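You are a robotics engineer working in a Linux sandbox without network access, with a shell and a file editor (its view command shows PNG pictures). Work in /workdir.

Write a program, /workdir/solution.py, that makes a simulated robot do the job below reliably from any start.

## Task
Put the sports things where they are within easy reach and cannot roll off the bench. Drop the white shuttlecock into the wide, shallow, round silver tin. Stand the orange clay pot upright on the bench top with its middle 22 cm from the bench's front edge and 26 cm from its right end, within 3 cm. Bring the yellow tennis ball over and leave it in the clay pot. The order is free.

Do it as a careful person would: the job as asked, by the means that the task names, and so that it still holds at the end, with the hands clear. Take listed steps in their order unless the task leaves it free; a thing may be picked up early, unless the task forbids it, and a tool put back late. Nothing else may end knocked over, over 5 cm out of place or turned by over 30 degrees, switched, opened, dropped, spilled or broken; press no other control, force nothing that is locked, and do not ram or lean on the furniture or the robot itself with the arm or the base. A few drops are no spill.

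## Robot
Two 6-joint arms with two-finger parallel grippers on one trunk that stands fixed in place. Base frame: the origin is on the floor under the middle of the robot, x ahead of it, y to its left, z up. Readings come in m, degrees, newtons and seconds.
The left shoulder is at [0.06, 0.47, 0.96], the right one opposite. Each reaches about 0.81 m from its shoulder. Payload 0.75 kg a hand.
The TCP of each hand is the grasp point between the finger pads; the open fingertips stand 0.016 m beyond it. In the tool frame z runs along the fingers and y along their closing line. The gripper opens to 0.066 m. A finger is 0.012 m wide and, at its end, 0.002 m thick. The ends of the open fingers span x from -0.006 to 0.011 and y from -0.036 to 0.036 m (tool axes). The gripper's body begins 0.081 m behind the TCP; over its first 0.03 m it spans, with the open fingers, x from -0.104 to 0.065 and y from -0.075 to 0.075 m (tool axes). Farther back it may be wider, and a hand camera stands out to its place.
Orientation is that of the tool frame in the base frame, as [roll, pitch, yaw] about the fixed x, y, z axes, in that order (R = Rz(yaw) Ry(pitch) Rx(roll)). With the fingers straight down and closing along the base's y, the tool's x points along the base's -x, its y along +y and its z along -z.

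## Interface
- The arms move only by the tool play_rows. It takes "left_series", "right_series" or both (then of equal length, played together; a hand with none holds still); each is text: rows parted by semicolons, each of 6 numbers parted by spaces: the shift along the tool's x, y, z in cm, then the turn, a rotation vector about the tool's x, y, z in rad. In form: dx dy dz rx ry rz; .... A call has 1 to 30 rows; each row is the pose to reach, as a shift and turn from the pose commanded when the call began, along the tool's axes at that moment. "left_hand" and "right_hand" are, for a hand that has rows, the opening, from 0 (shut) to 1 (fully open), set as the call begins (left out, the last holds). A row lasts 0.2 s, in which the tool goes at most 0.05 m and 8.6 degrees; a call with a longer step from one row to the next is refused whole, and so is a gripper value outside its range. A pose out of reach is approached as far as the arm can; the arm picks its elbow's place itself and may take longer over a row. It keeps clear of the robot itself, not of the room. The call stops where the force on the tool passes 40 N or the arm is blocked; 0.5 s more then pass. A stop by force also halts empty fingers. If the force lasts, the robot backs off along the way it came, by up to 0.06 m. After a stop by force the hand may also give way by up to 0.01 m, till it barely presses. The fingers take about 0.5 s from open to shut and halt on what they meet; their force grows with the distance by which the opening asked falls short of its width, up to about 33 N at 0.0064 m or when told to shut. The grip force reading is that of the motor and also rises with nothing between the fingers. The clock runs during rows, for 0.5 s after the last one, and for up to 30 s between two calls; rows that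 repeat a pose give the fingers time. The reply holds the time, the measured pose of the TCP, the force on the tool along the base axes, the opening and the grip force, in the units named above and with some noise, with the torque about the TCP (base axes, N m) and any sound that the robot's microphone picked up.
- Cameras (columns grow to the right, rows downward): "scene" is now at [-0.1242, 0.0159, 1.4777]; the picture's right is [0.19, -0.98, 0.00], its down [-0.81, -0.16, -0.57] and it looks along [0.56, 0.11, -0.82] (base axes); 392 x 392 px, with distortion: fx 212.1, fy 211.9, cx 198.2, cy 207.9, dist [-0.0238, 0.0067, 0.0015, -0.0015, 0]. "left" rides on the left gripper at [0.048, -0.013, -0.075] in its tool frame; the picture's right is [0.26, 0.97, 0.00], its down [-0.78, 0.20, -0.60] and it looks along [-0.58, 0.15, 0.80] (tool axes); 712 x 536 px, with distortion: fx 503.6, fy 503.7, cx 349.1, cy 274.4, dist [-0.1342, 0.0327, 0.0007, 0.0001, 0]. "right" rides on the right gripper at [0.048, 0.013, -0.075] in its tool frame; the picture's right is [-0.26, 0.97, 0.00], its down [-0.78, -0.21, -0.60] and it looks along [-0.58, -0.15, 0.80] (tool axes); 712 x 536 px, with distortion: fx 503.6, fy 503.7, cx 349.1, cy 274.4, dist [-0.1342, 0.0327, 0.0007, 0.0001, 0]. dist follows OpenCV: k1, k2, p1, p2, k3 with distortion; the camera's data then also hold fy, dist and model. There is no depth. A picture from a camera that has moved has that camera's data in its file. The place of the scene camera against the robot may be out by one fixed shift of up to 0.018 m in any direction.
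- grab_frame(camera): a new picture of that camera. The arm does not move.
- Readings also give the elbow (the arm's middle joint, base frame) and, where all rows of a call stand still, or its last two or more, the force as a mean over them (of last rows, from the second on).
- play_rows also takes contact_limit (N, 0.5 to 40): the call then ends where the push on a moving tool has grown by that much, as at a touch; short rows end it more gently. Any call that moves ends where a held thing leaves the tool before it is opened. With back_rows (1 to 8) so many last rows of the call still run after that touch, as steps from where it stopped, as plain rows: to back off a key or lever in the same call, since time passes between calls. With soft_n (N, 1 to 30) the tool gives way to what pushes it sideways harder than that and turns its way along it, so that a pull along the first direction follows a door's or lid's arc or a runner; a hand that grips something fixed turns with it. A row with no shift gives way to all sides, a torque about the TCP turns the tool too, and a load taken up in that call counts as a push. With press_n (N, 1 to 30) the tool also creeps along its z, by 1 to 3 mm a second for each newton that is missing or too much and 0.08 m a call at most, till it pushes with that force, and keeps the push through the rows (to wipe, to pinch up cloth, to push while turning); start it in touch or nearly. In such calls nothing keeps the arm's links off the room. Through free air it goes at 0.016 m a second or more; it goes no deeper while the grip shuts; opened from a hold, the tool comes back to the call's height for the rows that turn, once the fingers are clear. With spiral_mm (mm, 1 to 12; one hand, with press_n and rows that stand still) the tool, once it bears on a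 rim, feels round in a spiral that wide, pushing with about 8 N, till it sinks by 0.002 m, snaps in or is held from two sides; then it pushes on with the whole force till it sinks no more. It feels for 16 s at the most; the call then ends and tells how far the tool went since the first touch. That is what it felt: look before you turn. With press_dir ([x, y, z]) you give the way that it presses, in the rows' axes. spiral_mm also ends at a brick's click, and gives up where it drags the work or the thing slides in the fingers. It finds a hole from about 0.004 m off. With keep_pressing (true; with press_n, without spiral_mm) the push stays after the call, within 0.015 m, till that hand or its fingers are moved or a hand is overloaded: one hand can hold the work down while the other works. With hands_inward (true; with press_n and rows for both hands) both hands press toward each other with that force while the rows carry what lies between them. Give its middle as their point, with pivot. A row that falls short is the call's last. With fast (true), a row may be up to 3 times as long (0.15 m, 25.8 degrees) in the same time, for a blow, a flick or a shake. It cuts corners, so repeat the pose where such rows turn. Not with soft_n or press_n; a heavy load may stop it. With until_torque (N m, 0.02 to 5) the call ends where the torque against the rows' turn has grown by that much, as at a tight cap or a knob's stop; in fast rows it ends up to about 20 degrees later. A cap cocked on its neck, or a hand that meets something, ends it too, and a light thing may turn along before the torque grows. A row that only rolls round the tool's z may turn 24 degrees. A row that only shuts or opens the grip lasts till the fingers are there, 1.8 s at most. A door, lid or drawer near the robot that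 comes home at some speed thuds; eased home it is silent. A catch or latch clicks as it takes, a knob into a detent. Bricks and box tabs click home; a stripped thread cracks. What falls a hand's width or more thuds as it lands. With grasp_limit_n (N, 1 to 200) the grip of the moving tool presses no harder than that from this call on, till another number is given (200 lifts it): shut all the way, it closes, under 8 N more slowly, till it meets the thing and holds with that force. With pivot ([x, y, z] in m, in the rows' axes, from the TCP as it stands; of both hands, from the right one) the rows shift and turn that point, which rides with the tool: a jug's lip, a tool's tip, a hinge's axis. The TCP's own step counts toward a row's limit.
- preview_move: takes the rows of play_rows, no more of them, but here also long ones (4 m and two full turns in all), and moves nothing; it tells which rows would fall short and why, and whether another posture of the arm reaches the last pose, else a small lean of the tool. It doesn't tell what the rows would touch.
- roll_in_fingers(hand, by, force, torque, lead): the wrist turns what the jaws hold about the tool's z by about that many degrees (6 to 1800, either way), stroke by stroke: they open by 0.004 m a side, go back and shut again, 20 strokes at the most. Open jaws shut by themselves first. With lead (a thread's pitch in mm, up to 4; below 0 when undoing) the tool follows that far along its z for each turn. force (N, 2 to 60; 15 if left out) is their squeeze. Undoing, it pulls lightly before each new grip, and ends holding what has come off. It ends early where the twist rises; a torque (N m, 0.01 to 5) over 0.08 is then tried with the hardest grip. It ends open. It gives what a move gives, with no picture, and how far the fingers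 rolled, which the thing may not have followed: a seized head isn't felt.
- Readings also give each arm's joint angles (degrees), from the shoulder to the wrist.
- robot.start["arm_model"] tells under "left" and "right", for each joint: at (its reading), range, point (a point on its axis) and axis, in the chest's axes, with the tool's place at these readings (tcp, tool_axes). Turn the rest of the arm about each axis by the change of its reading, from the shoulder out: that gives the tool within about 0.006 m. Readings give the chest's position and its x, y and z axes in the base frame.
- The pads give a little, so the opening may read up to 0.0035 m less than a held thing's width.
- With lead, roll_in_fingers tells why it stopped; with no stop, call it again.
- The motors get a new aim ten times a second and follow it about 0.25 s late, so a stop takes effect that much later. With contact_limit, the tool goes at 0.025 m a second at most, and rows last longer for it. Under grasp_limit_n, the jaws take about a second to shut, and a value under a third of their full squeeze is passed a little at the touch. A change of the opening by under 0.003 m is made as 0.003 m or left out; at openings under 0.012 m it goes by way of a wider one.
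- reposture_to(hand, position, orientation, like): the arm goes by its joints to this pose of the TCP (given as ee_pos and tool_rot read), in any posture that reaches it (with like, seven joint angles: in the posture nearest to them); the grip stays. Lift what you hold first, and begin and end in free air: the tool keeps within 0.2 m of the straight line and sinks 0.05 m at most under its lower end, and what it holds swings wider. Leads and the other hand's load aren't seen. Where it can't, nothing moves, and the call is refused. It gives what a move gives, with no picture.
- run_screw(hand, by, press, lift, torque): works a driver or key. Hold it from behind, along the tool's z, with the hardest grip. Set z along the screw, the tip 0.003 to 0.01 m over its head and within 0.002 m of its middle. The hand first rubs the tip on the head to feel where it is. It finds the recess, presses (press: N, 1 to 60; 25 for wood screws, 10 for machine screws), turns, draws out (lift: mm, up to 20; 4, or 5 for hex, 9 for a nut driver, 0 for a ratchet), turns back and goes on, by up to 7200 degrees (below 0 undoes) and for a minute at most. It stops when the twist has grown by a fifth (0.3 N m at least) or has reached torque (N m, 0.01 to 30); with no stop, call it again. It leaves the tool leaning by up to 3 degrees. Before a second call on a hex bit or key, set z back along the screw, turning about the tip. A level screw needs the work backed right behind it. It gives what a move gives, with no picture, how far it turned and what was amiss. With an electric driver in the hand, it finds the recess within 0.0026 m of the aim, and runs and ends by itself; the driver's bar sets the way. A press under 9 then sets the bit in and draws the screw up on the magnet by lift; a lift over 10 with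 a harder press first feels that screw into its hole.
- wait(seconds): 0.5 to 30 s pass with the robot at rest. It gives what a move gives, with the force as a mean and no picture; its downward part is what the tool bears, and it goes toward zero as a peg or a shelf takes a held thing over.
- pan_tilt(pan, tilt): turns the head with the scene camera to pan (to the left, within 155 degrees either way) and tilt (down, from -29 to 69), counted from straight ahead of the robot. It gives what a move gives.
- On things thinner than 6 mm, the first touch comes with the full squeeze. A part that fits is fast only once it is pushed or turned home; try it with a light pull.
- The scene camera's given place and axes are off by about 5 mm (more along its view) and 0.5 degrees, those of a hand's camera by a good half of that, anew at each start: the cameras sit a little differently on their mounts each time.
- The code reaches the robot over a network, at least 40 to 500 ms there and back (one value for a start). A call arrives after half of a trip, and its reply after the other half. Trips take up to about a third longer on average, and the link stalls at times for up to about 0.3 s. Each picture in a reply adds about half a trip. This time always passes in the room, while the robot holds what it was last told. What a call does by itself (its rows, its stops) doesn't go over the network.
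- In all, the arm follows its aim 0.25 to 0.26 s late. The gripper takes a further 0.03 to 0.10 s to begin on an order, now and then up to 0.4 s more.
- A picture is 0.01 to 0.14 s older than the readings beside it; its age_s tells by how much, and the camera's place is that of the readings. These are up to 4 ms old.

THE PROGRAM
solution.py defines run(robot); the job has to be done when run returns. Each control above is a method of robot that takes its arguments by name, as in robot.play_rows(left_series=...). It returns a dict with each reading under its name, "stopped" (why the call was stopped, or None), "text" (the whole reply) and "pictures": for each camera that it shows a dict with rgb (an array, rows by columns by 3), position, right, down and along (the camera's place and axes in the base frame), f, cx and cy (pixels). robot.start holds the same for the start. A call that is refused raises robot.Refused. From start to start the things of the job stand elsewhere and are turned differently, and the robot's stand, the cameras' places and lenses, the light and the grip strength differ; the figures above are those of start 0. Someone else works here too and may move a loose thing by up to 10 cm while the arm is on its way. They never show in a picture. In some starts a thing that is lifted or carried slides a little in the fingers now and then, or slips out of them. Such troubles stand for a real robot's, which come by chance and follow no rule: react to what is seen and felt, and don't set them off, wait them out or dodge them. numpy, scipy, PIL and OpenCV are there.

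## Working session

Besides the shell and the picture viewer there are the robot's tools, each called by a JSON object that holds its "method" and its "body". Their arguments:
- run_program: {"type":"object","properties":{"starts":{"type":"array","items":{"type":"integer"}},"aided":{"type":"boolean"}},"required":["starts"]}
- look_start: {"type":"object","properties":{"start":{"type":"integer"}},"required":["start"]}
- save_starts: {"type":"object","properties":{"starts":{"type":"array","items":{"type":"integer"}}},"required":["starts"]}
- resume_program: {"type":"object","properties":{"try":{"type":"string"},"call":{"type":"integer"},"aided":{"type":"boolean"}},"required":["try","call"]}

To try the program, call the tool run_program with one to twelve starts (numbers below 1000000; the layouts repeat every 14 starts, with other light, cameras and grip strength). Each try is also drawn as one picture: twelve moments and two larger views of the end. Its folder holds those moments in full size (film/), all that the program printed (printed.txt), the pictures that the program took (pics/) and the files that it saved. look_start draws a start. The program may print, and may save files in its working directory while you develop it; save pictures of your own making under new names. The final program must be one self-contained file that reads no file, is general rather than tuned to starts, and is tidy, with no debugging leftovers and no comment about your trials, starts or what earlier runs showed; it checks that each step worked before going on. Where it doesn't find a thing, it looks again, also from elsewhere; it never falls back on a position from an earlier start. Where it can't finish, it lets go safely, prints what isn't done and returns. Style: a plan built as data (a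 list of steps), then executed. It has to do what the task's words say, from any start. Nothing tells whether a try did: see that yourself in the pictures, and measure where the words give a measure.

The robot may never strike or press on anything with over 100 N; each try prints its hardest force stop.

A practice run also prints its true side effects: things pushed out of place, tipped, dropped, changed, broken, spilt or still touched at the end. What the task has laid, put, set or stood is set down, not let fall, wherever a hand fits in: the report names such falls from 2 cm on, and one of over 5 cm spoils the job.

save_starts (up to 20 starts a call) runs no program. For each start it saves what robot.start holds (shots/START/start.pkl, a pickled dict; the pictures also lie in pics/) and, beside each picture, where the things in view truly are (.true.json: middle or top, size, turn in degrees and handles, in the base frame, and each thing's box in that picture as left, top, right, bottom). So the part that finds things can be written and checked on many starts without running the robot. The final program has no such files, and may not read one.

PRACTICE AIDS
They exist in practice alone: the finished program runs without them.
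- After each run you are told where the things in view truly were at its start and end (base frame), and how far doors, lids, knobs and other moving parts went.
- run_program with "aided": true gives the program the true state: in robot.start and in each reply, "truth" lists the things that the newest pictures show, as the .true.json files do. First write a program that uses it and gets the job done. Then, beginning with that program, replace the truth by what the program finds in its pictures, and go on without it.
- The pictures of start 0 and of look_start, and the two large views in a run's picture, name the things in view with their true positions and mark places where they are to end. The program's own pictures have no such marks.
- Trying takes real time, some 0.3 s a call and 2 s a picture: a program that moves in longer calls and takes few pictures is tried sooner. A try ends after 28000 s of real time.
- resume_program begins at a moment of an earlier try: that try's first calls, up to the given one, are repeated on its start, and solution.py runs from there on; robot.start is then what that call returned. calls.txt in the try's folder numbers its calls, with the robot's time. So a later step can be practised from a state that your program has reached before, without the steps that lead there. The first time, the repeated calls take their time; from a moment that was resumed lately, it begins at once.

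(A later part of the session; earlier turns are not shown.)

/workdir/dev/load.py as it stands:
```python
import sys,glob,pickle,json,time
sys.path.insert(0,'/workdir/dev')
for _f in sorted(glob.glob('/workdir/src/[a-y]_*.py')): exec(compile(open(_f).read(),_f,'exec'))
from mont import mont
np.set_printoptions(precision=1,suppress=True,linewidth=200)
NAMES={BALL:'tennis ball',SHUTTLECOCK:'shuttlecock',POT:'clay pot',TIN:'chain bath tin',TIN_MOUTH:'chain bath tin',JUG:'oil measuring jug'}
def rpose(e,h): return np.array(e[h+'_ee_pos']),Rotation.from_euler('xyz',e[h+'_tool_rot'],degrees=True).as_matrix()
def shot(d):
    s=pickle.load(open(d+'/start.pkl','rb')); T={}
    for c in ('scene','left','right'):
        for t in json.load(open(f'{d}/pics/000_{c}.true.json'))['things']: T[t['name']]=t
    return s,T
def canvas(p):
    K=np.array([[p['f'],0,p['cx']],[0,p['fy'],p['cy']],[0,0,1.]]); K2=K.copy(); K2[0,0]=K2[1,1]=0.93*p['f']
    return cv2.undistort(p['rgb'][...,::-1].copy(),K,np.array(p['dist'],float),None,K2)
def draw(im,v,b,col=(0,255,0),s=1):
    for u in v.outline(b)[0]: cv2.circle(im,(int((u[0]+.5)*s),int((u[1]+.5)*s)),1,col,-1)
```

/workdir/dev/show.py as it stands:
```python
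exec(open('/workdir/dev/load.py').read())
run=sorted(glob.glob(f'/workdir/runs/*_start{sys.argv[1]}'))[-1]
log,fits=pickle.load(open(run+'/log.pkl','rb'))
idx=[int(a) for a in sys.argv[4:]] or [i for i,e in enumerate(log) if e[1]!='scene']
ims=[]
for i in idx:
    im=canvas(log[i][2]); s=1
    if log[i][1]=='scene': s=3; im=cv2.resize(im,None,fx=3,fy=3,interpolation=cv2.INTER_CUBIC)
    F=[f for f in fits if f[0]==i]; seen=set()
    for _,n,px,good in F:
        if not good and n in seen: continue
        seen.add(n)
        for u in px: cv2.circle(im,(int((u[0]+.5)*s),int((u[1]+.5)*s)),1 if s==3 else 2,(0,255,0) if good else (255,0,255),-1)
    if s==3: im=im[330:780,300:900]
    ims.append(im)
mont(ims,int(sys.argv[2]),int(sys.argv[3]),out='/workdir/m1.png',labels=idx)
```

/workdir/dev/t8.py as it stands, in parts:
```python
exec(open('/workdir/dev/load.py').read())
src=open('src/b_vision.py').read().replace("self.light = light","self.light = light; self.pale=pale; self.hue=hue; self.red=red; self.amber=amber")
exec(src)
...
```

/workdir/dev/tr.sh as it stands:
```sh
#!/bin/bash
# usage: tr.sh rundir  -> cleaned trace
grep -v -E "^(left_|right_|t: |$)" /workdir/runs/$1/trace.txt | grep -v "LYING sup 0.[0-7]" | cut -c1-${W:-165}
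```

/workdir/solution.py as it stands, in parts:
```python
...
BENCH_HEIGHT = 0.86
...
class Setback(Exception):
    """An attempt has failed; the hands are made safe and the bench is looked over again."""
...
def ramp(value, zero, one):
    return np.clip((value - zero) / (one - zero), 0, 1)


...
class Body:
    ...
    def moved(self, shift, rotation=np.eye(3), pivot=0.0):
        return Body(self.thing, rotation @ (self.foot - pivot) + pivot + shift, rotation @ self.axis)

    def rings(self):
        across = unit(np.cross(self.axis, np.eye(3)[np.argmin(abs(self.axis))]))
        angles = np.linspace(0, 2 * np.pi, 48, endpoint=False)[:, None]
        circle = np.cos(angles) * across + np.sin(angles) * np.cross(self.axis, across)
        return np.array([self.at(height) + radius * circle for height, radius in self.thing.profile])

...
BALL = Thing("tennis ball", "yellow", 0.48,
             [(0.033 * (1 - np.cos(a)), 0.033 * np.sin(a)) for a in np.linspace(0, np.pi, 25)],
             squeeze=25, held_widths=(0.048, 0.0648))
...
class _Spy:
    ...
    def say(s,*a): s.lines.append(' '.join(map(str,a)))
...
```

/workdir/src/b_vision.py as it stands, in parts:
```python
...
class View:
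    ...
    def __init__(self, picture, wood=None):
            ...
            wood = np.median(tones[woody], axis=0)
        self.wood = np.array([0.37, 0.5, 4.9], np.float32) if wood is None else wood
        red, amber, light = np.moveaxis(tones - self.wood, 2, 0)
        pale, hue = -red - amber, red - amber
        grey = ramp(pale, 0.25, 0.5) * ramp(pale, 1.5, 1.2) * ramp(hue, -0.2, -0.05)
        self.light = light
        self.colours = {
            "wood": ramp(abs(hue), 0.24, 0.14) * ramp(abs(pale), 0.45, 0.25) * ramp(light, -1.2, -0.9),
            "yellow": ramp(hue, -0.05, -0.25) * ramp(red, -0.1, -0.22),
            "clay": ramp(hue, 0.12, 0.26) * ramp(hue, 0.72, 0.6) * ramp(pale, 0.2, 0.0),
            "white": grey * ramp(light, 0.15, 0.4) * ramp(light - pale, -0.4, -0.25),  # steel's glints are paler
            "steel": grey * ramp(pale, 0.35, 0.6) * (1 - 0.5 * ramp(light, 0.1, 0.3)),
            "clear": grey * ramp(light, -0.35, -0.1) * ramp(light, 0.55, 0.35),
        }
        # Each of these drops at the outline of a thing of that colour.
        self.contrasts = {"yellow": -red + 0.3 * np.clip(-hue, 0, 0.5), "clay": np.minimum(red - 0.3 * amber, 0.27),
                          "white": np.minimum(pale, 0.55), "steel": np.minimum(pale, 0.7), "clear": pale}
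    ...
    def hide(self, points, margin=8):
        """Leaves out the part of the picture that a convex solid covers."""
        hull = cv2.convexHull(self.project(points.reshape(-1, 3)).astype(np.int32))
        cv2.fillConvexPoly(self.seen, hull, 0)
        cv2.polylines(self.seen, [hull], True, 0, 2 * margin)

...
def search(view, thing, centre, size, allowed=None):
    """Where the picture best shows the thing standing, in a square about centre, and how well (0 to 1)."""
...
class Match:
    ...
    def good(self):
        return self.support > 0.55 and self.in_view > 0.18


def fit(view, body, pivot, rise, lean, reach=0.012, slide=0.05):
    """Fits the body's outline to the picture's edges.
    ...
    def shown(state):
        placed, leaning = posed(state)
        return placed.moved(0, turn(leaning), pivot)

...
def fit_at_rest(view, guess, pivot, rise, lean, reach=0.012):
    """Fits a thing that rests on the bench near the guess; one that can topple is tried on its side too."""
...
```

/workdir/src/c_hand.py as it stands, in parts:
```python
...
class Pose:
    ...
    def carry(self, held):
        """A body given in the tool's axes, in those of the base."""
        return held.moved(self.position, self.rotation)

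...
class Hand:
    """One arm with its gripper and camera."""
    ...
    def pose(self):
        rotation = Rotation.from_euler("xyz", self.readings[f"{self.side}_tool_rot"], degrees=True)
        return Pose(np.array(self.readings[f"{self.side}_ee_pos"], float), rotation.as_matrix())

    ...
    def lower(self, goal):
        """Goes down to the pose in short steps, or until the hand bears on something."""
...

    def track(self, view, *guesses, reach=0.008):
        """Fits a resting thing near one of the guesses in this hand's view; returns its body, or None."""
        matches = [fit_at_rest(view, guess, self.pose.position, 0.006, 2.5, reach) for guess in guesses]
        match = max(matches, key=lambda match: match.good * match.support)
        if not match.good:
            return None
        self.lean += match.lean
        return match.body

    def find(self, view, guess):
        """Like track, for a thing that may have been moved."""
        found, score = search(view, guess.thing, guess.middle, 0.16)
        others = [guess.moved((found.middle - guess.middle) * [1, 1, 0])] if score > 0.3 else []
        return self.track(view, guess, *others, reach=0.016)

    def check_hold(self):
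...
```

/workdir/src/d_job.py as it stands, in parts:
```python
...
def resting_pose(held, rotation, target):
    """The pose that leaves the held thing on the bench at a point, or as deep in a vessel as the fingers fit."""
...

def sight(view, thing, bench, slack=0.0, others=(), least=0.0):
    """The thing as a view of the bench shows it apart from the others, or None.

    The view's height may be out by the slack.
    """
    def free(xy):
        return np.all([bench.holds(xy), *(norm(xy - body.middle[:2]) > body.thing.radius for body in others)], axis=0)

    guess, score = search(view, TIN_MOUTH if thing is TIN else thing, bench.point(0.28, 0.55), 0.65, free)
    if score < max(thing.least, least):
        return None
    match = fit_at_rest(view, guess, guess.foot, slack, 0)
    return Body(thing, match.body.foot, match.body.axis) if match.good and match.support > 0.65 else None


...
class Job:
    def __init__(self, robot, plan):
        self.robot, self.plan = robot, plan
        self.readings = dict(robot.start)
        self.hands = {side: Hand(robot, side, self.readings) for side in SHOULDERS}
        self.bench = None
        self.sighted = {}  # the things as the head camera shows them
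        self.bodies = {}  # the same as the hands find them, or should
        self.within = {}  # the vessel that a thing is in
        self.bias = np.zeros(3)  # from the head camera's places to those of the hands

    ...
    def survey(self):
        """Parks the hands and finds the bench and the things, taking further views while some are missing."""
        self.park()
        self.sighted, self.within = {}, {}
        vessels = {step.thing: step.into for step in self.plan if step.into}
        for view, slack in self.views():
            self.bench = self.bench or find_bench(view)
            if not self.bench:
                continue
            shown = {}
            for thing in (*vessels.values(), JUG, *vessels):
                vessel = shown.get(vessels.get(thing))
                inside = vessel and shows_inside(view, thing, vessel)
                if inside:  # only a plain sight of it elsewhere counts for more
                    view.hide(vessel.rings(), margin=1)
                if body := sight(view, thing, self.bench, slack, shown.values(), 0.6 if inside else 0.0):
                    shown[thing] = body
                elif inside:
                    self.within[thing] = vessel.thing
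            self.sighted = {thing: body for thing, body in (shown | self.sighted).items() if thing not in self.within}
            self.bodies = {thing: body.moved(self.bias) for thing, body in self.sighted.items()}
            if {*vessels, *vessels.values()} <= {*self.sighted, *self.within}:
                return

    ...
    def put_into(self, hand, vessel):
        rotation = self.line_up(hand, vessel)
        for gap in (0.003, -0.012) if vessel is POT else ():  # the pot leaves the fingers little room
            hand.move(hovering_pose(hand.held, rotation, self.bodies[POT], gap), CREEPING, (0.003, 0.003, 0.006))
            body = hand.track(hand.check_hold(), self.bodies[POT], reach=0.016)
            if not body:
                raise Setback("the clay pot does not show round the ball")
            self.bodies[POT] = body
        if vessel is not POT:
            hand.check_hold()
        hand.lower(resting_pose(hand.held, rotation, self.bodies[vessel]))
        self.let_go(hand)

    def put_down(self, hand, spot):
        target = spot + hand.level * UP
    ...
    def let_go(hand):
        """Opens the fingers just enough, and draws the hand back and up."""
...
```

View /workdir/m1.png

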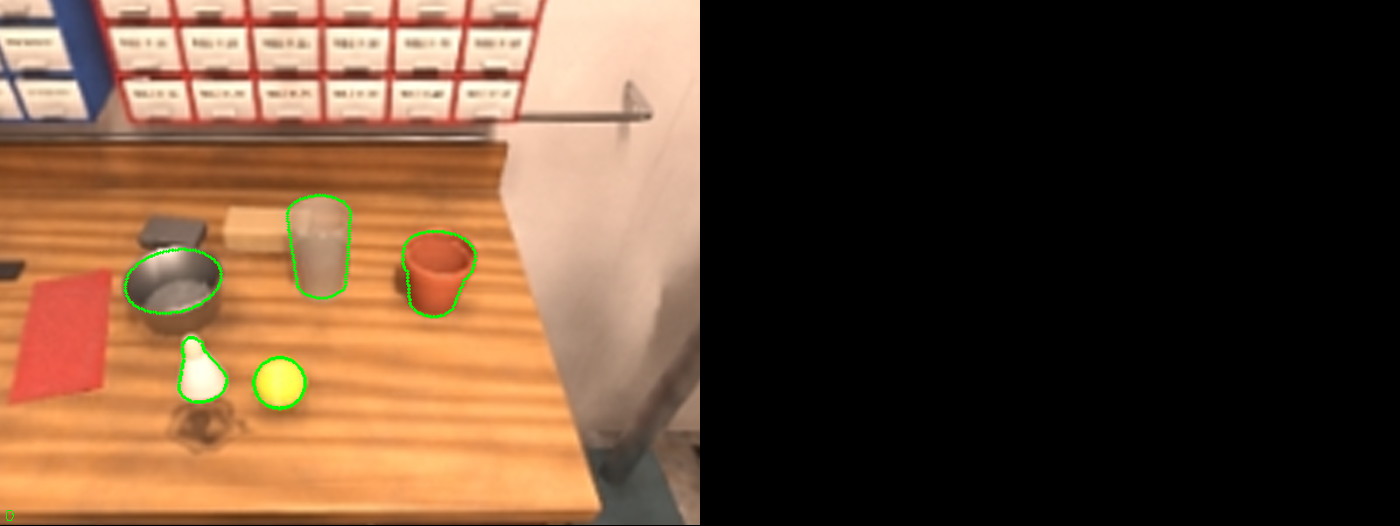

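```bash
cd /workdir && dev/tr.sh 011_start1004 | grep -E "PIC|fit clay|PRINT|choice" | sed -n 1,50p; for r in runs/01[01]*; do grep -E "fit clay pot +sup" $r/trace.txt | awk '{print $7}' | sort | head -2 | tr '\n' ' '; done; echo; for r in runs/01[01]*; do grep -E "fit tennis ball +sup" $r/trace.txt | awk '{print $7}' | sort | head -1 | tr '\n' ' '; done;  echo; for r in runs/01[01]*; do grep -E "fit shuttlecock +sup" $r/trace.txt | awk '{print $6}' | sort | head -1 | tr '\n' ' '; done
```

```text
  PIC 0 scene
    fit clay pot   sup 0.99 view 1.00 at [ 626.1 -199.9  907.5] chg [-7.3  2.7  0. ] lean [0. 0.] err [ 8.1 -8.9  0.5]
  PIC 1 left
    choice left tilt 25 yaw -42 0
  PIC 2 left
  PIC 3 left
  PIC 4 scene
  PIC 5 left
  PIC 6 scene
    fit clay pot   sup 1.00 view 1.00 at [ 625.7 -199.9  907.5] chg [-7.7  2.6  0. ] lean [0. 0.] err [ 7.7 -8.9  0.5]
  PIC 7 right
    fit clay pot   sup 0.93 view 1.00 at [ 617.4 -200.7  908.4] chg [-10.2  -2.2   0.9] lean [2.3 1.6] err [-0.6 -9.7  1.4]
    fit clay pot   sup 0.94 view 1.00 at [ 617.3 -200.9  908. ] chg [ 1.7 -6.4  0.5] lean [2.4 1.6] err [-0.7 -9.9  1. ]
    choice right tilt 35 yaw 26 -1
  PIC 8 right
    fit clay pot   sup 0.96 view 0.20 at [ 621.9 -194.9  908.4] chg [4.5 6.1 0.4] lean [-1.5  1.2] err [ 3.9 -3.9  1.4]
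  PIC 9 right
    fit clay pot   sup 1.00 view 0.17 at [ 615.4 -197.2  911.6] chg [-6.4 -2.3  3.2] lean [ 1.1 -0.6] err [-2.6 -6.2  4.6]
PRINT Setback: the clay pot is not where the hand came to take it
  PIC 10 scene
    fit clay pot   sup 1.00 view 1.00 at [ 625.9 -199.9  907.5] chg [-7.5  2.7  0. ] lean [0. 0.] err [ 7.9 -8.9  0.5]
  PIC 11 right
    fit clay pot   sup 0.96 view 1.00 at [ 620.5 -199.3  911. ] chg [-7.2 -0.8  3.5] lean [ 1.1 -0.2] err [ 2.5 -8.3  4. ]
    fit clay pot   sup 0.95 view 1.00 at [ 620.1 -199.7  910.3] chg [-11.7  -5.3   2.8] lean [ 1.3 -0.4] err [ 2.1 -8.7  3.3]
    choice right tilt 35 yaw 26 -1
  PIC 12 right
    fit clay pot   sup 0.96 view 0.18 at [ 620.2 -195.7  910.9] chg [-0.3  3.6 -0.1] lean [-0.7  0.5] err [ 2.2 -4.7  3.9]
  PIC 13 right
    fit clay pot   sup 0.92 view 0.18 at [ 617.2 -197.   911.5] chg [-3.  -1.3  0.6] lean [ 0.1 -0.5] err [-0.8 -6.   4.5]
PRINT Setback: the clay pot is not where the hand came to take it
  PIC 14 scene
    fit clay pot   sup 0.99 view 1.00 at [ 625.3 -200.   907.5] chg [-8.1  2.6  0. ] lean [0. 0.] err [ 7.3 -9.   0.5]
  PIC 15 right
    fit clay pot   sup 0.96 view 1.00 at [ 622.1 -198.8  908.6] chg [-5.1 -0.2  1.1] lean [ 0.7 -0.6] err [ 4.1 -7.8  1.6]
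    fit clay pot   sup 0.95 view 1.00 at [ 622.3 -198.7  908.4] chg [-8.9 -4.2  0.9] lean [ 0.7 -0.6] err [ 4.3 -7.7  1.4]
    choice right tilt 35 yaw 26 -1
  PIC 16 right
    fit clay pot   sup 0.92 view 0.19 at [ 624.6 -194.   907.4] chg [ 2.5  4.8 -1.3] lean [-1.3  0.3] err [ 6.6 -3.   0.4]
  PIC 17 right
    fit clay pot   sup 0.96 view 0.18 at [ 616.7 -197.2  910.7] chg [-7.9 -3.2  3.3] lean [ 1.5 -0.8] err [-1.3 -6.2  3.7]
PRINT Setback: the clay pot is not where the hand came to take it
  PIC 18 scene
    fit clay pot   sup 1.00 view 1.00 at [ 626.2 -200.4  907.5] chg [-7.2  2.2  0. ] lean [0. 0.] err [ 8.2 -9.4  0.5]
  PIC 19 right
    fit clay pot   sup 0.97 view 1.00 at [ 620.8 -199.4  910.3] chg [-7.3 -0.4  2.8] lean [ 1.4 -0.3] err [ 2.8 -8.4  3.3]
    fit clay pot   sup 0.97 view 1.00 at [ 620.6 -199.4  909.6] chg [-11.5  -8.4   2.1] lean [ 1.4 -0.5] err [ 2.6 -8.4  2.6]
    choice right tilt 35 yaw 26 -1
  PIC 20 right
    fit clay pot   sup 1.00 view 0.19 at [ 619.  -195.9  911.2] chg [-1.7  3.5  0.9] lean [-0.9  0.4] err [ 1.  -4.9  4.2]
  PIC 21 right
0.24 0.28 0.21 0.23 0.19 0.22 0.25 0.26 0.20 0.22 0.21 0.30 0.23 0.24 0.22 0.25 0.23 0.25 0.24 0.26 0.21 0.23 0.25 0.27 0.17 0.18 0.23 0.24 0.23 0.28 0.21 0.23 0.24 0.24 0.22 0.23 0.23 0.23 0.22 0.22 0.22 0.22 0.23 0.24 0.27 0.27 0.25 0.30 
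0.74 0.89 0.76 0.93 0.87 0.91 0.92 0.87 0.94 0.94 0.86 0.85 0.75 0.82 0.82 0.91 0.76 0.85 0.86 0.70 0.79 0.75 0.89 0.75 
0.58 0.58 0.64 0.64 0.60 0.64 0.82 0.71 0.54 0.55 0.67 0.59 0.59 0.56 0.68 0.79 0.66 0.58 0.60 0.70 0.59 0.58 0.65 0.56 
```

```bash
cd /workdir && python3 dev/show.py 1004 3 560 7 8 9 12 13 17
```

```text
(no output)
```

View /workdir/m1.png

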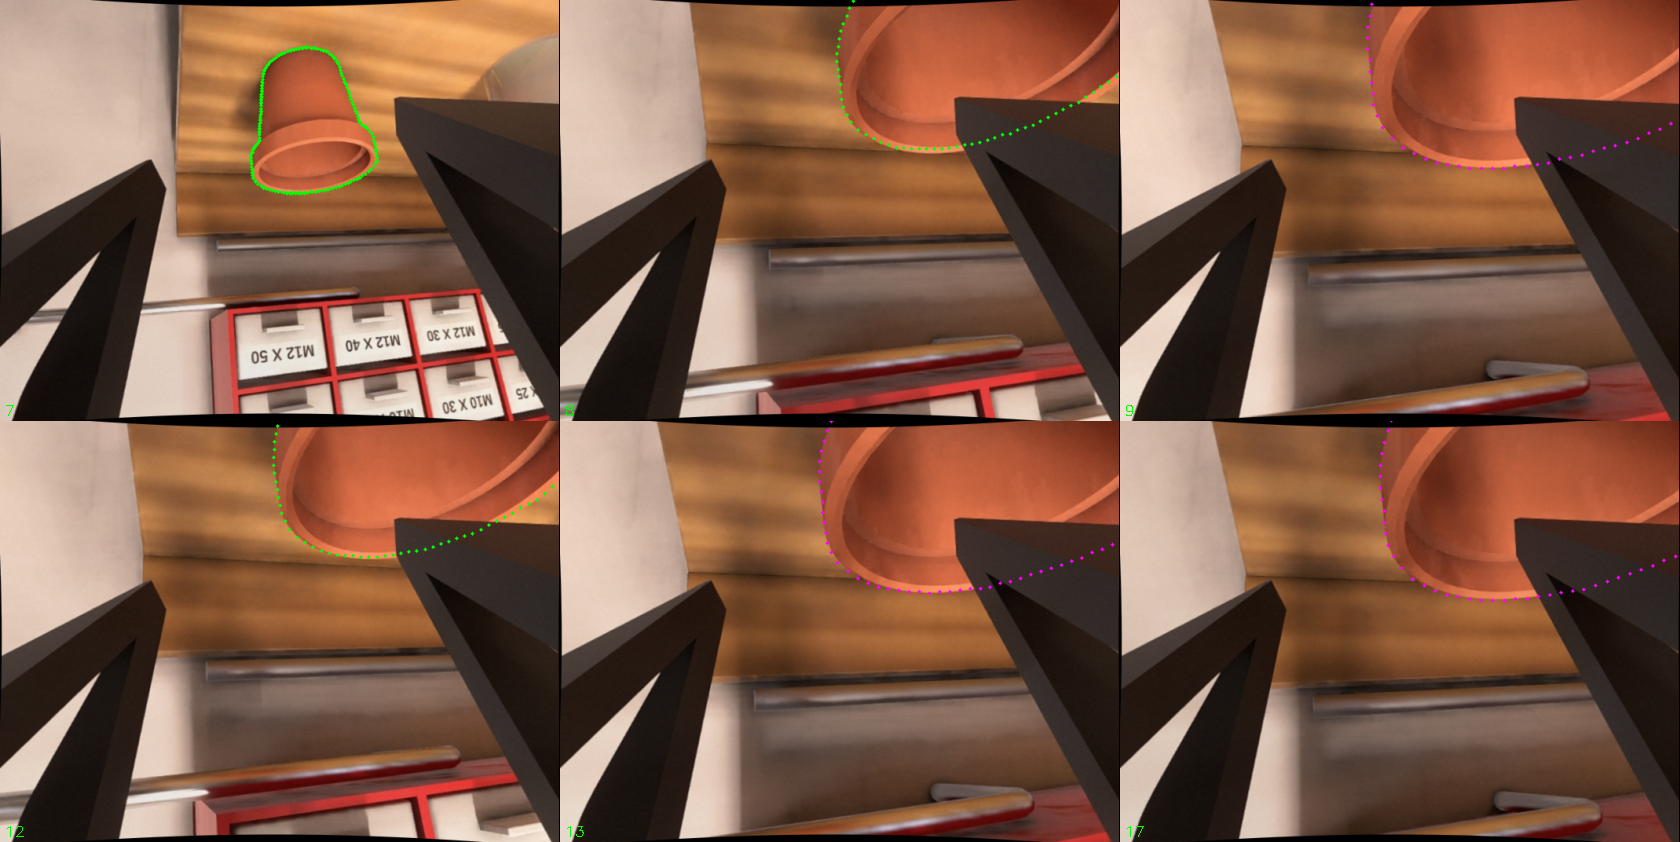

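```bash
cd /workdir && cp -r src src_v3 && python3 - <<'EOF'
import re
def sub(f,a,b):
    s=open(f).read(); assert s.count(a)==1,(f,a,s.count(a)); open(f,'w').write(s.replace(a,b))
sub('src/b_vision.py','ramp(red, -0.1, -0.22)','ramp(red, -0.2, -0.3)')
sub('src/b_vision.py','return self.support > 0.55 and self.in_view > 0.18','return self.in_view > 0.1 and self.support > (0.55 if self.in_view > 0.2 else 0.8)')
sub('src/c_hand.py','''    def track(self, view, *guesses, reach=0.008):
        """Fits a resting thing near one of the guesses in this hand's view; returns its body, or None."""
        matches = [fit_at_rest(view, guess, self.pose.position, 0.006, 2.5, reach) for guess in guesses]
        match = max(matches, key=lambda match: match.good * match.support)
        if not match.good:
            return None
        self.lean += match.lean
        return match.body

    def find(self, view, guess):
        """Like track, for a thing that may have been moved."""
        found, score = search(view, guess.thing, guess.middle, 0.16)
        others = [guess.moved((found.middle - guess.middle) * [1, 1, 0])] if score > 0.3 else []
        return self.track(view, guess, *others, reach=0.016)
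''','''    def accept(self, matches):
        """The body of the best of the good matches that rest on the bench, or None. Notes its lean."""
        matches = [match for match in matches if match.good and abs(match.body.bottom - BENCH_HEIGHT) < 0.02]
        if not matches:
            return None
        match = max(matches, key=lambda match: match.support)
        self.lean += match.lean
        return match.body

    def track(self, view, body, reach=0.008):
        """The resting body as this hand's view shows it, or None if it is not there."""
        return self.accept([fit(view, body, self.pose.position, 0.006, 2.5, reach)])

    def find(self, view, body):
        """Like track, for a thing that may have been moved or toppled."""
        found, score = search(view, body.thing, body.middle, 0.16)
        guesses = [body, body.moved((found.middle - body.middle) * [1, 1, 0])] if score > 0.3 else [body]
        return self.accept([fit_at_rest(view, guess, self.pose.position, 0.006, 2.5, 0.016) for guess in guesses])
''')
sub('src/d_job.py','def sight(view, thing, bench, slack=0.0, others=(), least=0.0):','def sight(view, thing, bench, slack=0.0, others=()):')
sub('src/d_job.py','if score < max(thing.least, least):','if score < thing.least:')
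sub('src/d_job.py','''                if inside:  # only a plain sight of it elsewhere counts for more
                    view.hide(vessel.rings(), margin=1)
                if body := sight(view, thing, self.bench, slack, shown.values(), 0.6 if inside else 0.0):
                    shown[thing] = body
''','''                if inside:
                    view.hide(vessel.rings(), margin=1)
                # A glint may look like a thing in a vessel, so one that was not put there is looked for outside.
                body = not (inside and thing in self.put_in) and sight(view, thing, self.bench, slack, shown.values())
                if body:
                    shown[thing] = body
''')
sub('src/d_job.py','''        self.within = {}  # the vessel that a thing is in
''','''        self.within = {}  # the vessel that a thing shows in
        self.put_in = set()  # the things that a hand has let go in their vessels
''')
sub('src/d_job.py','''        hand.lower(resting_pose(hand.held, rotation, self.bodies[vessel]))
        self.let_go(hand)
''','''        hand.lower(resting_pose(hand.held, rotation, self.bodies[vessel]))
        self.put_in.add(hand.held.thing)
        self.let_go(hand)
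''')
EOF
cat > src/z_hook.py <<'EOF'

def _prelude(spy):
    """dev only: opens the fingers once while the ball is carried, to try the recovery"""
    state={'done':False}
    _play=Hand.play
    def play(h,rows,**k):
        if not state['done'] and h.held and h.held.thing is BALL and h.pose.carry(h.held).bottom>BENCH_HEIGHT+0.075:
            state['done']=True; spy.say('HOOK drop from',h.pose.carry(h.held).bottom-BENCH_HEIGHT)
            k[h.side+'_hand']=1.0
            try: _play(h,rows,**k)
            finally: pass
            if h.held:
                h.held=None; raise Setback('hook drop')
        return _play(h,rows,**k)
    Hand.play=play
EOF
./build.sh; tail -5 solution.py | cut -c1-100
```

```text
            finally: pass
            if h.held:
                h.held=None; raise Setback('hook drop')
        return _play(h,rows,**k)
    Hand.play=play
```

{"method": "run_program", "body": {"starts": [2006,1004,2011,2012,2013,2014], "aided": true}}

```text
start 2006: the program ran to its end; ended at 228 s after 122 calls; force stops 0; side effects: none; picture: runs/012_start2006/film.png
truly, at the start (base frame, m): shuttlecock middle [0.377, 0.187, 0.902], turned 56.0 degrees; chain bath tin middle [0.519, 0.241, 0.89], turned 175.0 degrees; clay pot middle [0.533, -0.141, 0.907], turned -77.0 degrees; parts bench top top [0.43, 0.4, 0.86], turned -90.0 degrees; tennis ball middle [0.348, 0.079, 0.893], turned 89.0 degrees; oil measuring jug middle [0.57, 0.03, 0.925], turned -90.0 degrees; shop rag middle [0.47, 0.401, 0.861], its own corners [[0.339, 0.435, 0.861], [0.34, 0.433, 0.863], [0.575, 0.48, 0.863], [0.575, 0.482, 0.861]], 52% lying open; angles drawer middle [0.416, 0.03, 0.723], slid to 0.0 (shut 0.0, open 0.408); wax tin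 middle [0.29, 0.54, 0.873], turned -90.0 degrees
truly, at the end (base frame, m): shuttlecock middle [0.522, 0.244, 0.906], turned 70.0 degrees; chain bath tin middle [0.519, 0.241, 0.89], turned 175.0 degrees; clay pot middle [0.411, -0.044, 0.907], turned -64.0 degrees; parts bench top top [0.43, 0.4, 0.86], turned -90.0 degrees; tennis ball middle [0.41, -0.044, 0.898], turned 123.0 degrees; wax tin middle [0.29, 0.54, 0.873], turned -90.0 degrees; wax pad middle [0.288, 0.675, 0.874]; empty soda can middle [0.31, 0.75, 0.921], turned -90.0 degrees; empty soda can middle [0.31, 0.85, 0.921], turned -90.0 degrees; drill press chuck guard middle [0.395, -0.757, 1.208], turned to 0.0 degrees (shut 0.0, open 100.0); shop rag middle [0.47, 0.401, 0.861], its own corners [[0.339, 0.435, 0.861], [0.34, 0.433, 0.863], [0.575, 0.48, 0.863], [0.575, 0.482, 0.861]], 52% lying open; drill press chuck middle [0.46, -0.75, 1.135], turned to 0.0 degrees (shut 0.0, open 360.0)
truly, parts that move: angles drawer slides from 0 (shut) to 408 (open) mm: 0 at the start, 0 to 0 on the way, 0 at the end; drill press chuck guard turns from 0 (shut) to 100 (open) degrees: 0 at the start, 0 to 0 on the way, 0 at the end; drill press chuck turns from 0 (shut) to 360 (open) degrees: 0 at the start, 0 to 0 on the way, 0 at the end; drill press quill slides from 0 (shut) to 80 (open) mm: -0 at the start, -0 to -0 on the way, -0 at the end; M12 x 16 drawer slides from 0 (shut) to 115 (open) mm: 0 at the start, 0 to 0 on the way, 0 at the end; M12 x 20 drawer slides from 0 (shut) to 115 (open) mm: 0 at the start, 0 to 0 on the way, 0 at the end; M12 x 25 drawer slides from 0 (shut) to 115 (open) mm: 0 at the start, 0 to 0 on the way, 0 at the end; M10 x 20 drawer slides from 0 (shut) to 115 (open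) mm: 0 at the start, 0 to 0 on the way, 0 at the end
Setback: the tennis ball slipped out of the fingers
All done.

start 1004: the program ran to its end; ended at 223 s after 126 calls; force stops 0; side effects: none; picture: runs/012_start1004/film.png
truly, at the start (base frame, m): shuttlecock middle [0.296, 0.258, 0.902], turned -150.0 degrees; chain bath tin middle [0.549, 0.19, 0.89], turned -90.0 degrees; clay pot middle [0.618, -0.191, 0.907], turned 166.0 degrees; parts bench top top [0.43, 0.4, 0.86], turned -90.0 degrees; tennis ball middle [0.358, 0.117, 0.893], turned 141.0 degrees; oil measuring jug middle [0.569, 0.03, 0.925], turned -90.0 degrees; shop rag middle [0.47, 0.401, 0.861], its own corners [[0.339, 0.435, 0.861], [0.34, 0.433, 0.863], [0.575, 0.48, 0.863], [0.575, 0.482, 0.861]], 52% lying open
truly, at the end (base frame, m): shuttlecock middle [0.561, 0.191, 0.906], turned -138.0 degrees; chain bath tin middle [0.549, 0.19, 0.89], turned -90.0 degrees; clay pot middle [0.403, -0.036, 0.907], turned -169.0 degrees; parts bench top top [0.43, 0.4, 0.86], turned -90.0 degrees; tennis ball middle [0.404, -0.035, 0.898], turned 158.0 degrees; wax tin middle [0.29, 0.54, 0.873], turned -90.0 degrees; wax pad middle [0.288, 0.675, 0.874]; empty soda can middle [0.31, 0.75, 0.921], turned -90.0 degrees; shop rag middle [0.47, 0.401, 0.861], its own corners [[0.339, 0.435, 0.861], [0.34, 0.433, 0.863], [0.575, 0.48, 0.863], [0.575, 0.482, 0.861]], 52% lying open; drill press chuck middle [0.46, -0.75, 1.135], turned to 0.0 degrees (shut 0.0, open 360.0)
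truly, parts that move: angles drawer slides from 0 (shut) to 408 (open) mm: 0 at the start, 0 to 0 on the way, 0 at the end; M12 x 16 drawer slides from 0 (shut) to 115 (open) mm: 0 at the start, 0 to 0 on the way, 0 at the end; M12 x 20 drawer slides from 0 (shut) to 115 (open) mm: 0 at the start, 0 to 0 on the way, 0 at the end; M10 x 16 drawer slides from 0 (shut) to 115 (open) mm: 0 at the start, 0 to 0 on the way, 0 at the end; M10 x 20 drawer slides from 0 (shut) to 115 (open) mm: 0 at the start, 0 to 0 on the way, 0 at the end; M12 x 25 drawer slides from 0 (shut) to 115 (open) mm: 0 at the start, 0 to 0 on the way, 0 at the end; M10 x 25 drawer slides from 0 (shut) to 115 (open) mm: 0 at the start, 0 to 0 on the way, 0 at the end; M8 x 16 drawer slides from 0 (shut) to 115 (open) mm: 0 at the start, 0 to 0 on the way, 0 at the end
Setback: the tennis ball slipped out of the fingers
All done.

start 2011: the program ran to its end; ended at 216 s after 121 calls; force stops 0; side effects: none; picture: runs/012_start2011/film.png
truly, at the start (base frame, m): shuttlecock middle [0.417, 0.211, 0.902], turned 47.0 degrees; chain bath tin middle [0.555, 0.165, 0.89], turned -3.0 degrees; clay pot middle [0.615, -0.215, 0.907], turned -49.0 degrees; parts bench top top [0.43, 0.35, 0.86], turned -90.0 degrees; tennis ball middle [0.395, 0.102, 0.893], turned 1.0 degrees; oil measuring jug middle [0.54, 0.003, 0.925], turned -90.0 degrees; shop rag middle [0.47, 0.351, 0.861], its own corners [[0.339, 0.385, 0.861], [0.34, 0.383, 0.863], [0.575, 0.43, 0.863], [0.575, 0.432, 0.861]], 52% lying open
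truly, at the end (base frame, m): shuttlecock middle [0.556, 0.167, 0.906], turned 49.0 degrees; chain bath tin middle [0.555, 0.165, 0.89], turned -3.0 degrees; clay pot middle [0.417, -0.085, 0.907], turned -31.0 degrees; parts bench top top [0.43, 0.35, 0.86], turned -90.0 degrees; tennis ball middle [0.418, -0.083, 0.898], turned -14.0 degrees; empty soda can middle [0.31, 0.7, 0.921], turned -90.0 degrees; wax pad middle [0.288, 0.625, 0.874]; wax tin middle [0.29, 0.49, 0.873], turned -90.0 degrees; shop rag middle [0.47, 0.351, 0.861], its own corners [[0.339, 0.385, 0.861], [0.34, 0.383, 0.863], [0.575, 0.43, 0.863], [0.575, 0.432, 0.861]], 52% lying open
truly, parts that move: knobs drawer slides from 0 (shut) to 408 (open) mm: 0 at the start, 0 to 0 on the way, 0 at the end; angles drawer slides from 0 (shut) to 408 (open) mm: 0 at the start, 0 to 0 on the way, 0 at the end; M12 x 16 drawer slides from 0 (shut) to 115 (open) mm: 0 at the start, 0 to 0 on the way, 0 at the end; M12 x 20 drawer slides from 0 (shut) to 115 (open) mm: 0 at the start, 0 to 0 on the way, 0 at the end; 32 mm bearing drawer slides from 0 (shut) to 115 (open) mm: 0 at the start, 0 to 0 on the way, 0 at the end; M10 x 16 drawer slides from 0 (shut) to 115 (open) mm: 0 at the start, 0 to 0 on the way, 0 at the end; M10 x 20 drawer slides from 0 (shut) to 115 (open) mm: 0 at the start, 0 to 0 on the way, 0 at the end; M8 x 16 drawer slides from 0 (shut) to 115 (open) mm: 0 at the start, 0 to 0 on the way, 0 at the end
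Setback: the tennis ball slipped out of the fingers
All done.

start 2012: the program ran to its end; ended at 250 s after 148 calls; force stops 0; side effects: none; picture: runs/012_start2012/film.png
truly, at the start (base frame, m): shuttlecock middle [0.296, 0.258, 0.902], turned -150.0 degrees; chain bath tin middle [0.549, 0.19, 0.89], turned -90.0 degrees; clay pot middle [0.618, -0.191, 0.907], turned 166.0 degrees; parts bench top top [0.43, 0.4, 0.86], turned -90.0 degrees; tennis ball middle [0.358, 0.117, 0.893], turned 141.0 degrees; oil measuring jug middle [0.569, 0.03, 0.925], turned -90.0 degrees; shop rag middle [0.47, 0.401, 0.861], its own corners [[0.339, 0.435, 0.861], [0.34, 0.433, 0.863], [0.575, 0.48, 0.863], [0.575, 0.482, 0.861]], 52% lying open
truly, at the end (base frame, m): shuttlecock middle [0.56, 0.194, 0.906], turned -139.0 degrees; chain bath tin middle [0.549, 0.19, 0.89], turned -90.0 degrees; clay pot middle [0.415, -0.038, 0.907], turned -179.0 degrees; parts bench top top [0.43, 0.4, 0.86], turned -90.0 degrees; tennis ball middle [0.414, -0.038, 0.898], turned 154.0 degrees; wax tin middle [0.29, 0.54, 0.873], turned -90.0 degrees; wax pad middle [0.288, 0.675, 0.874]; empty soda can middle [0.31, 0.75, 0.921], turned -90.0 degrees; shop rag middle [0.47, 0.401, 0.861], its own corners [[0.339, 0.435, 0.861], [0.34, 0.433, 0.863], [0.575, 0.48, 0.863], [0.575, 0.482, 0.861]], 52% lying open; drill press chuck middle [0.46, -0.75, 1.135], turned to 0.0 degrees (shut 0.0, open 360.0)
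truly, parts that move: angles drawer slides from 0 (shut) to 408 (open) mm: 0 at the start, 0 to 0 on the way, 0 at the end; M12 x 16 drawer slides from 0 (shut) to 115 (open) mm: 0 at the start, 0 to 0 on the way, 0 at the end; M12 x 20 drawer slides from 0 (shut) to 115 (open) mm: 0 at the start, 0 to 0 on the way, 0 at the end; M10 x 16 drawer slides from 0 (shut) to 115 (open) mm: 0 at the start, 0 to 0 on the way, 0 at the end; M10 x 20 drawer slides from 0 (shut) to 115 (open) mm: 0 at the start, 0 to 0 on the way, 0 at the end; M12 x 25 drawer slides from 0 (shut) to 115 (open) mm: 0 at the start, 0 to 0 on the way, 0 at the end; M10 x 25 drawer slides from 0 (shut) to 115 (open) mm: 0 at the start, 0 to 0 on the way, 0 at the end; M8 x 16 drawer slides from 0 (shut) to 115 (open) mm: 0 at the start, 0 to 0 on the way, 0 at the end
Setback: the clay pot slipped out of the fingers
Setback: the tennis ball slipped out of the fingers
All done.

start 2013: the program ran to its end; ended at 241 s after 117 calls; force stops 0; side effects: none; picture: runs/012_start2013/film.png
truly, at the start (base frame, m): shuttlecock middle [0.393, 0.105, 0.902], turned 149.0 degrees; chain bath tin middle [0.52, 0.116, 0.89], turned -90.0 degrees; clay pot middle [0.617, -0.253, 0.907], turned -50.0 degrees; parts bench top top [0.43, 0.3, 0.86], turned -90.0 degrees; tennis ball middle [0.422, -0.007, 0.893], turned -91.0 degrees; oil measuring jug middle [0.54, -0.044, 0.925], turned -90.0 degrees; shop rag middle [0.47, 0.301, 0.861], its own corners [[0.339, 0.335, 0.861], [0.34, 0.333, 0.863], [0.575, 0.38, 0.863], [0.575, 0.382, 0.861]], 52% lying open; wax tin middle [0.29, 0.44, 0.873], turned -90.0 degrees
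truly, at the end (base frame, m): shuttlecock middle [0.52, 0.119, 0.906], turned 144.0 degrees; chain bath tin middle [0.52, 0.116, 0.89], turned -90.0 degrees; clay pot middle [0.405, -0.141, 0.907], turned -27.0 degrees; parts bench top top [0.43, 0.3, 0.86], turned -90.0 degrees; tennis ball middle [0.404, -0.142, 0.898], turned -2.0 degrees; empty soda can middle [0.31, 0.65, 0.921], turned -90.0 degrees; wax pad middle [0.288, 0.575, 0.874]; wax tin middle [0.29, 0.44, 0.873], turned -90.0 degrees; empty soda can middle [0.31, 0.75, 0.921], turned -90.0 degrees
truly, parts that move: angles drawer slides from 0 (shut) to 408 (open) mm: 0 at the start, 0 to 0 on the way, 0 at the end; M12 x 16 drawer slides from 0 (shut) to 115 (open) mm: 0 at the start, 0 to 0 on the way, 0 at the end; M12 x 20 drawer slides from 0 (shut) to 115 (open) mm: 0 at the start, 0 to 0 on the way, 0 at the end; M12 x 25 drawer slides from 0 (shut) to 115 (open) mm: 0 at the start, 0 to 0 on the way, 0 at the end; M10 x 16 drawer slides from 0 (shut) to 115 (open) mm: 0 at the start, 0 to 0 on the way, 0 at the end; M10 x 20 drawer slides from 0 (shut) to 115 (open) mm: 0 at the start, 0 to 0 on the way, 0 at the end; M10 x 25 drawer slides from 0 (shut) to 115 (open) mm: 0 at the start, 0 to 0 on the way, 0 at the end; M8 x 16 drawer slides from 0 (shut) to 115 (open) mm: 0 at the start, 0 to 0 on the way, 0 at the end
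Setback: the tennis ball slipped out of the fingers
All done.

start 2014: the program ran to its end; ended at 239 s after 143 calls; force stops 0; side effects: none; picture: runs/012_start2014/film.png
truly, at the start (base frame, m): shuttlecock middle [0.386, 0.212, 0.902], turned -28.0 degrees; chain bath tin middle [0.557, 0.206, 0.89], turned 0.0 degrees; clay pot middle [0.511, -0.175, 0.907], turned -91.0 degrees; parts bench top top [0.43, 0.4, 0.86], turned -90.0 degrees; tennis ball middle [0.28, 0.105, 0.893], turned -20.0 degrees; oil measuring jug middle [0.54, 0.064, 0.925], turned -90.0 degrees
truly, at the end (base frame, m): shuttlecock middle [0.574, 0.213, 0.906], turned -14.0 degrees; chain bath tin middle [0.557, 0.206, 0.89], turned 0.0 degrees; clay pot middle [0.404, -0.042, 0.907], turned -73.0 degrees; parts bench top top [0.43, 0.4, 0.86], turned -90.0 degrees; tennis ball middle [0.403, -0.042, 0.898], turned -43.0 degrees; wax tin middle [0.29, 0.54, 0.873], turned -90.0 degrees; wax pad middle [0.288, 0.675, 0.874]; shop rag middle [0.47, 0.401, 0.861], its own corners [[0.339, 0.435, 0.861], [0.34, 0.433, 0.863], [0.575, 0.48, 0.863], [0.575, 0.482, 0.861]], 52% lying open
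truly, parts that move: angles drawer slides from 0 (shut) to 408 (open) mm: 0 at the start, 0 to 0 on the way, 0 at the end; M12 x 16 drawer slides from 0 (shut) to 115 (open) mm: 0 at the start, 0 to 0 on the way, 0 at the end; M12 x 20 drawer slides from 0 (shut) to 115 (open) mm: 0 at the start, 0 to 0 on the way, 0 at the end; M10 x 16 drawer slides from 0 (shut) to 115 (open) mm: 0 at the start, 0 to 0 on the way, 0 at the end; M10 x 20 drawer slides from 0 (shut) to 115 (open) mm: 0 at the start, 0 to 0 on the way, 0 at the end; M12 x 25 drawer slides from 0 (shut) to 115 (open) mm: 0 at the start, 0 to 0 on the way, 0 at the end; M10 x 25 drawer slides from 0 (shut) to 115 (open) mm: 0 at the start, 0 to 0 on the way, 0 at the end; M8 x 16 drawer slides from 0 (shut) to 115 (open) mm: 0 at the start, 0 to 0 on the way, 0 at the end
Setback: the shuttlecock is not where the hand came to take it
Setback: the tennis ball slipped out of the fingers
All done.
```

```bash
cd /workdir && for r in runs/012*; do echo == $r; W=150 dev/tr.sh ${r#runs/} | grep -A40 HOOK | grep -E "HOOK|TRUTH|PRINT|choice|search tennis" | head -8; done; W=170 dev/tr.sh 012_start2012 | grep -B14 -A6 "pot slipped"
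```

```text
== runs/012_start1004
HOOK drop from 0.08248766144221198
      TRUTH tennis ball [0.343, 0.105, 0.893] tilt 7
PRINT Setback: the tennis ball slipped out of the fingers
    search tennis ball [344.7 101.4] 0.77
    search tennis ball [357.8  96.6] 0.69
    choice right tilt 35 yaw 33 0
      TRUTH tennis ball [0.345, 0.106, 0.893] tilt 12
      TRUTH tennis ball [0.346, 0.105, 0.903] tilt 13
== runs/012_start2006
HOOK drop from 0.08807202663237113
      TRUTH tennis ball [0.33, 0.067, 0.893] tilt 3
PRINT Setback: the tennis ball slipped out of the fingers
    search tennis ball [338.9  71.6] 0.77
    search tennis ball [321.8  60.2] 0.55
    choice right tilt 35 yaw 18 0
      TRUTH tennis ball [0.336, 0.065, 0.893] tilt 12
== runs/012_start2011
HOOK drop from 0.08359200876439121
      TRUTH tennis ball [0.386, 0.086, 0.893] tilt 10
PRINT Setback: the tennis ball slipped out of the fingers
    search tennis ball [392.9  83.9] 0.76
    search tennis ball [389.4  75.6] 0.68
    choice right tilt 30 yaw 59 0
      TRUTH tennis ball [0.388, 0.088, 0.893] tilt 12
      TRUTH tennis ball [0.388, 0.087, 0.902] tilt 14
== runs/012_start2012
HOOK drop from 0.07932372974095836
      TRUTH tennis ball [0.347, 0.105, 0.893] tilt 13
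PRINT Setback: the tennis ball slipped out of the fingers
    search tennis ball [350.3 117.5] 0.78
    search tennis ball [365.   97.2] 0.68
    choice right tilt 35 yaw 33 0
      TRUTH tennis ball [0.35, 0.107, 0.893] tilt 17
      TRUTH tennis ball [0.35, 0.105, 0.9] tilt 18
== runs/012_start2013
HOOK drop from 0.07672238905082251
      TRUTH tennis ball [0.333, -0.062, 0.893] tilt 31
PRINT Setback: the tennis ball slipped out of the fingers
    search tennis ball [352.6 -60.9] 0.78
    search tennis ball [326.1 -45.8] 0.80
    choice right tilt 10 yaw -17 0
      TRUTH tennis ball [0.335, -0.062, 0.893] tilt 25
== runs/012_start2014
HOOK drop from 0.087173346647483
      TRUTH tennis ball [0.283, 0.112, 0.893] tilt 11
PRINT Setback: the tennis ball slipped out of the fingers
    search tennis ball [297.5 131.7] 0.80
    search tennis ball [295.  110.8] 0.66
    choice right tilt 30 yaw 69 0
      TRUTH tennis ball [0.285, 0.116, 0.893] tilt 17
  #33 t77 r n9 d [ 5.4  5.7 32.6] p [ 575.8 -168.8  980.9] F [-8.6, -4.8, 1.8] w 0.0661 0.1 s518 
  PIC 9 right
    fit clay pot   sup 1.00 view 0.28 at [ 617.2 -198.1  909.1] chg [-0.6 -1.2  0.5] lean [0.3 0.2] err [-0.8 -7.1  2.1]
  #34 t80 r n6 d [ 2.1  0.1 18.9] p [ 582.  -163.1  962.5] F [-17.8, -9.0, -3.2] w 0.0661 0.2 s521 
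  #35 t82 r n6 d [0. 0. 0.] p [ 581.8 -162.5  962.2] F [-5.9, -3.9, 2.4] w 0.0059 25.9 s520 
  #36 t84 r n8 d [-16.1   0.1 -22.9] p [ 581.3 -162.4  976.6] F [-12.7, -6.9, -7.3] w 0.0059 25.9 s529 
      TRUTH clay pot [0.616, -0.192, 0.922] tilt 1
  #37 t85 r n4 d [ -7.8  -0.3 -11.1] p [ 582.6 -161.3  982.7] F [-5.5, -3.9, -8.5] w 0.0059 26.1 s532 
      TRUTH clay pot [0.617, -0.191, 0.928] tilt 1
  PIC 10 right
    fit clay pot held  sup 1.00 view 0.14 at [ 616.8 -196.7  930.2] chg [-0.2  0.6  1. ] lean [-1.1 -0.8] err [-0.2 -5.7  2.2]
> put_down
  #38 t88 r n6 d [ 13.5  57.5 -10.5] p [ 535.3 -129.6  984. ] F [8.8, 5.9, 3.8] w 0.0 19.5 s508 stopped in row 6 (right hand): the held thing left the tool; the commanded
      TRUTH clay pot [0.566, -0.152, 0.907] tilt 0
PRINT Setback: the clay pot slipped out of the fingers
> let_go tilt 35
  #39 t90 r n6 d [0. 0. 0.] p [ 534.4 -130.2  983.2] F [-1.3, -0.4, -0.6] w 0.0661 0.0 s509 
  #40 t93 r n10 d [-11.7  -0.  -38.2] p [ 525.5 -136.8 1003.1] F [1.6, 1.1, -9.1] w 0.0661 0.1 s512 
  #41 t94 r n5 d [ -9.3  -1.2 -15.8] p [ 527.6 -138.2 1021.3] F [5.7, 4.4, -6.2] w 0.0661 0.1 s515 
  #42 t96 r n6 d [ -0.6   1.1 -61.7] p [ 500.8 -159.1 1078.8] F [13.0, 8.8, 1.0] w 0.0661 0.1 s512 
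  #43 t98 r n6 d [0. 0. 0.] p [ 500.7 -159.4 1079.1] F [12.2, 8.5, 0.0] w 0.0661 0.2 s512 
```

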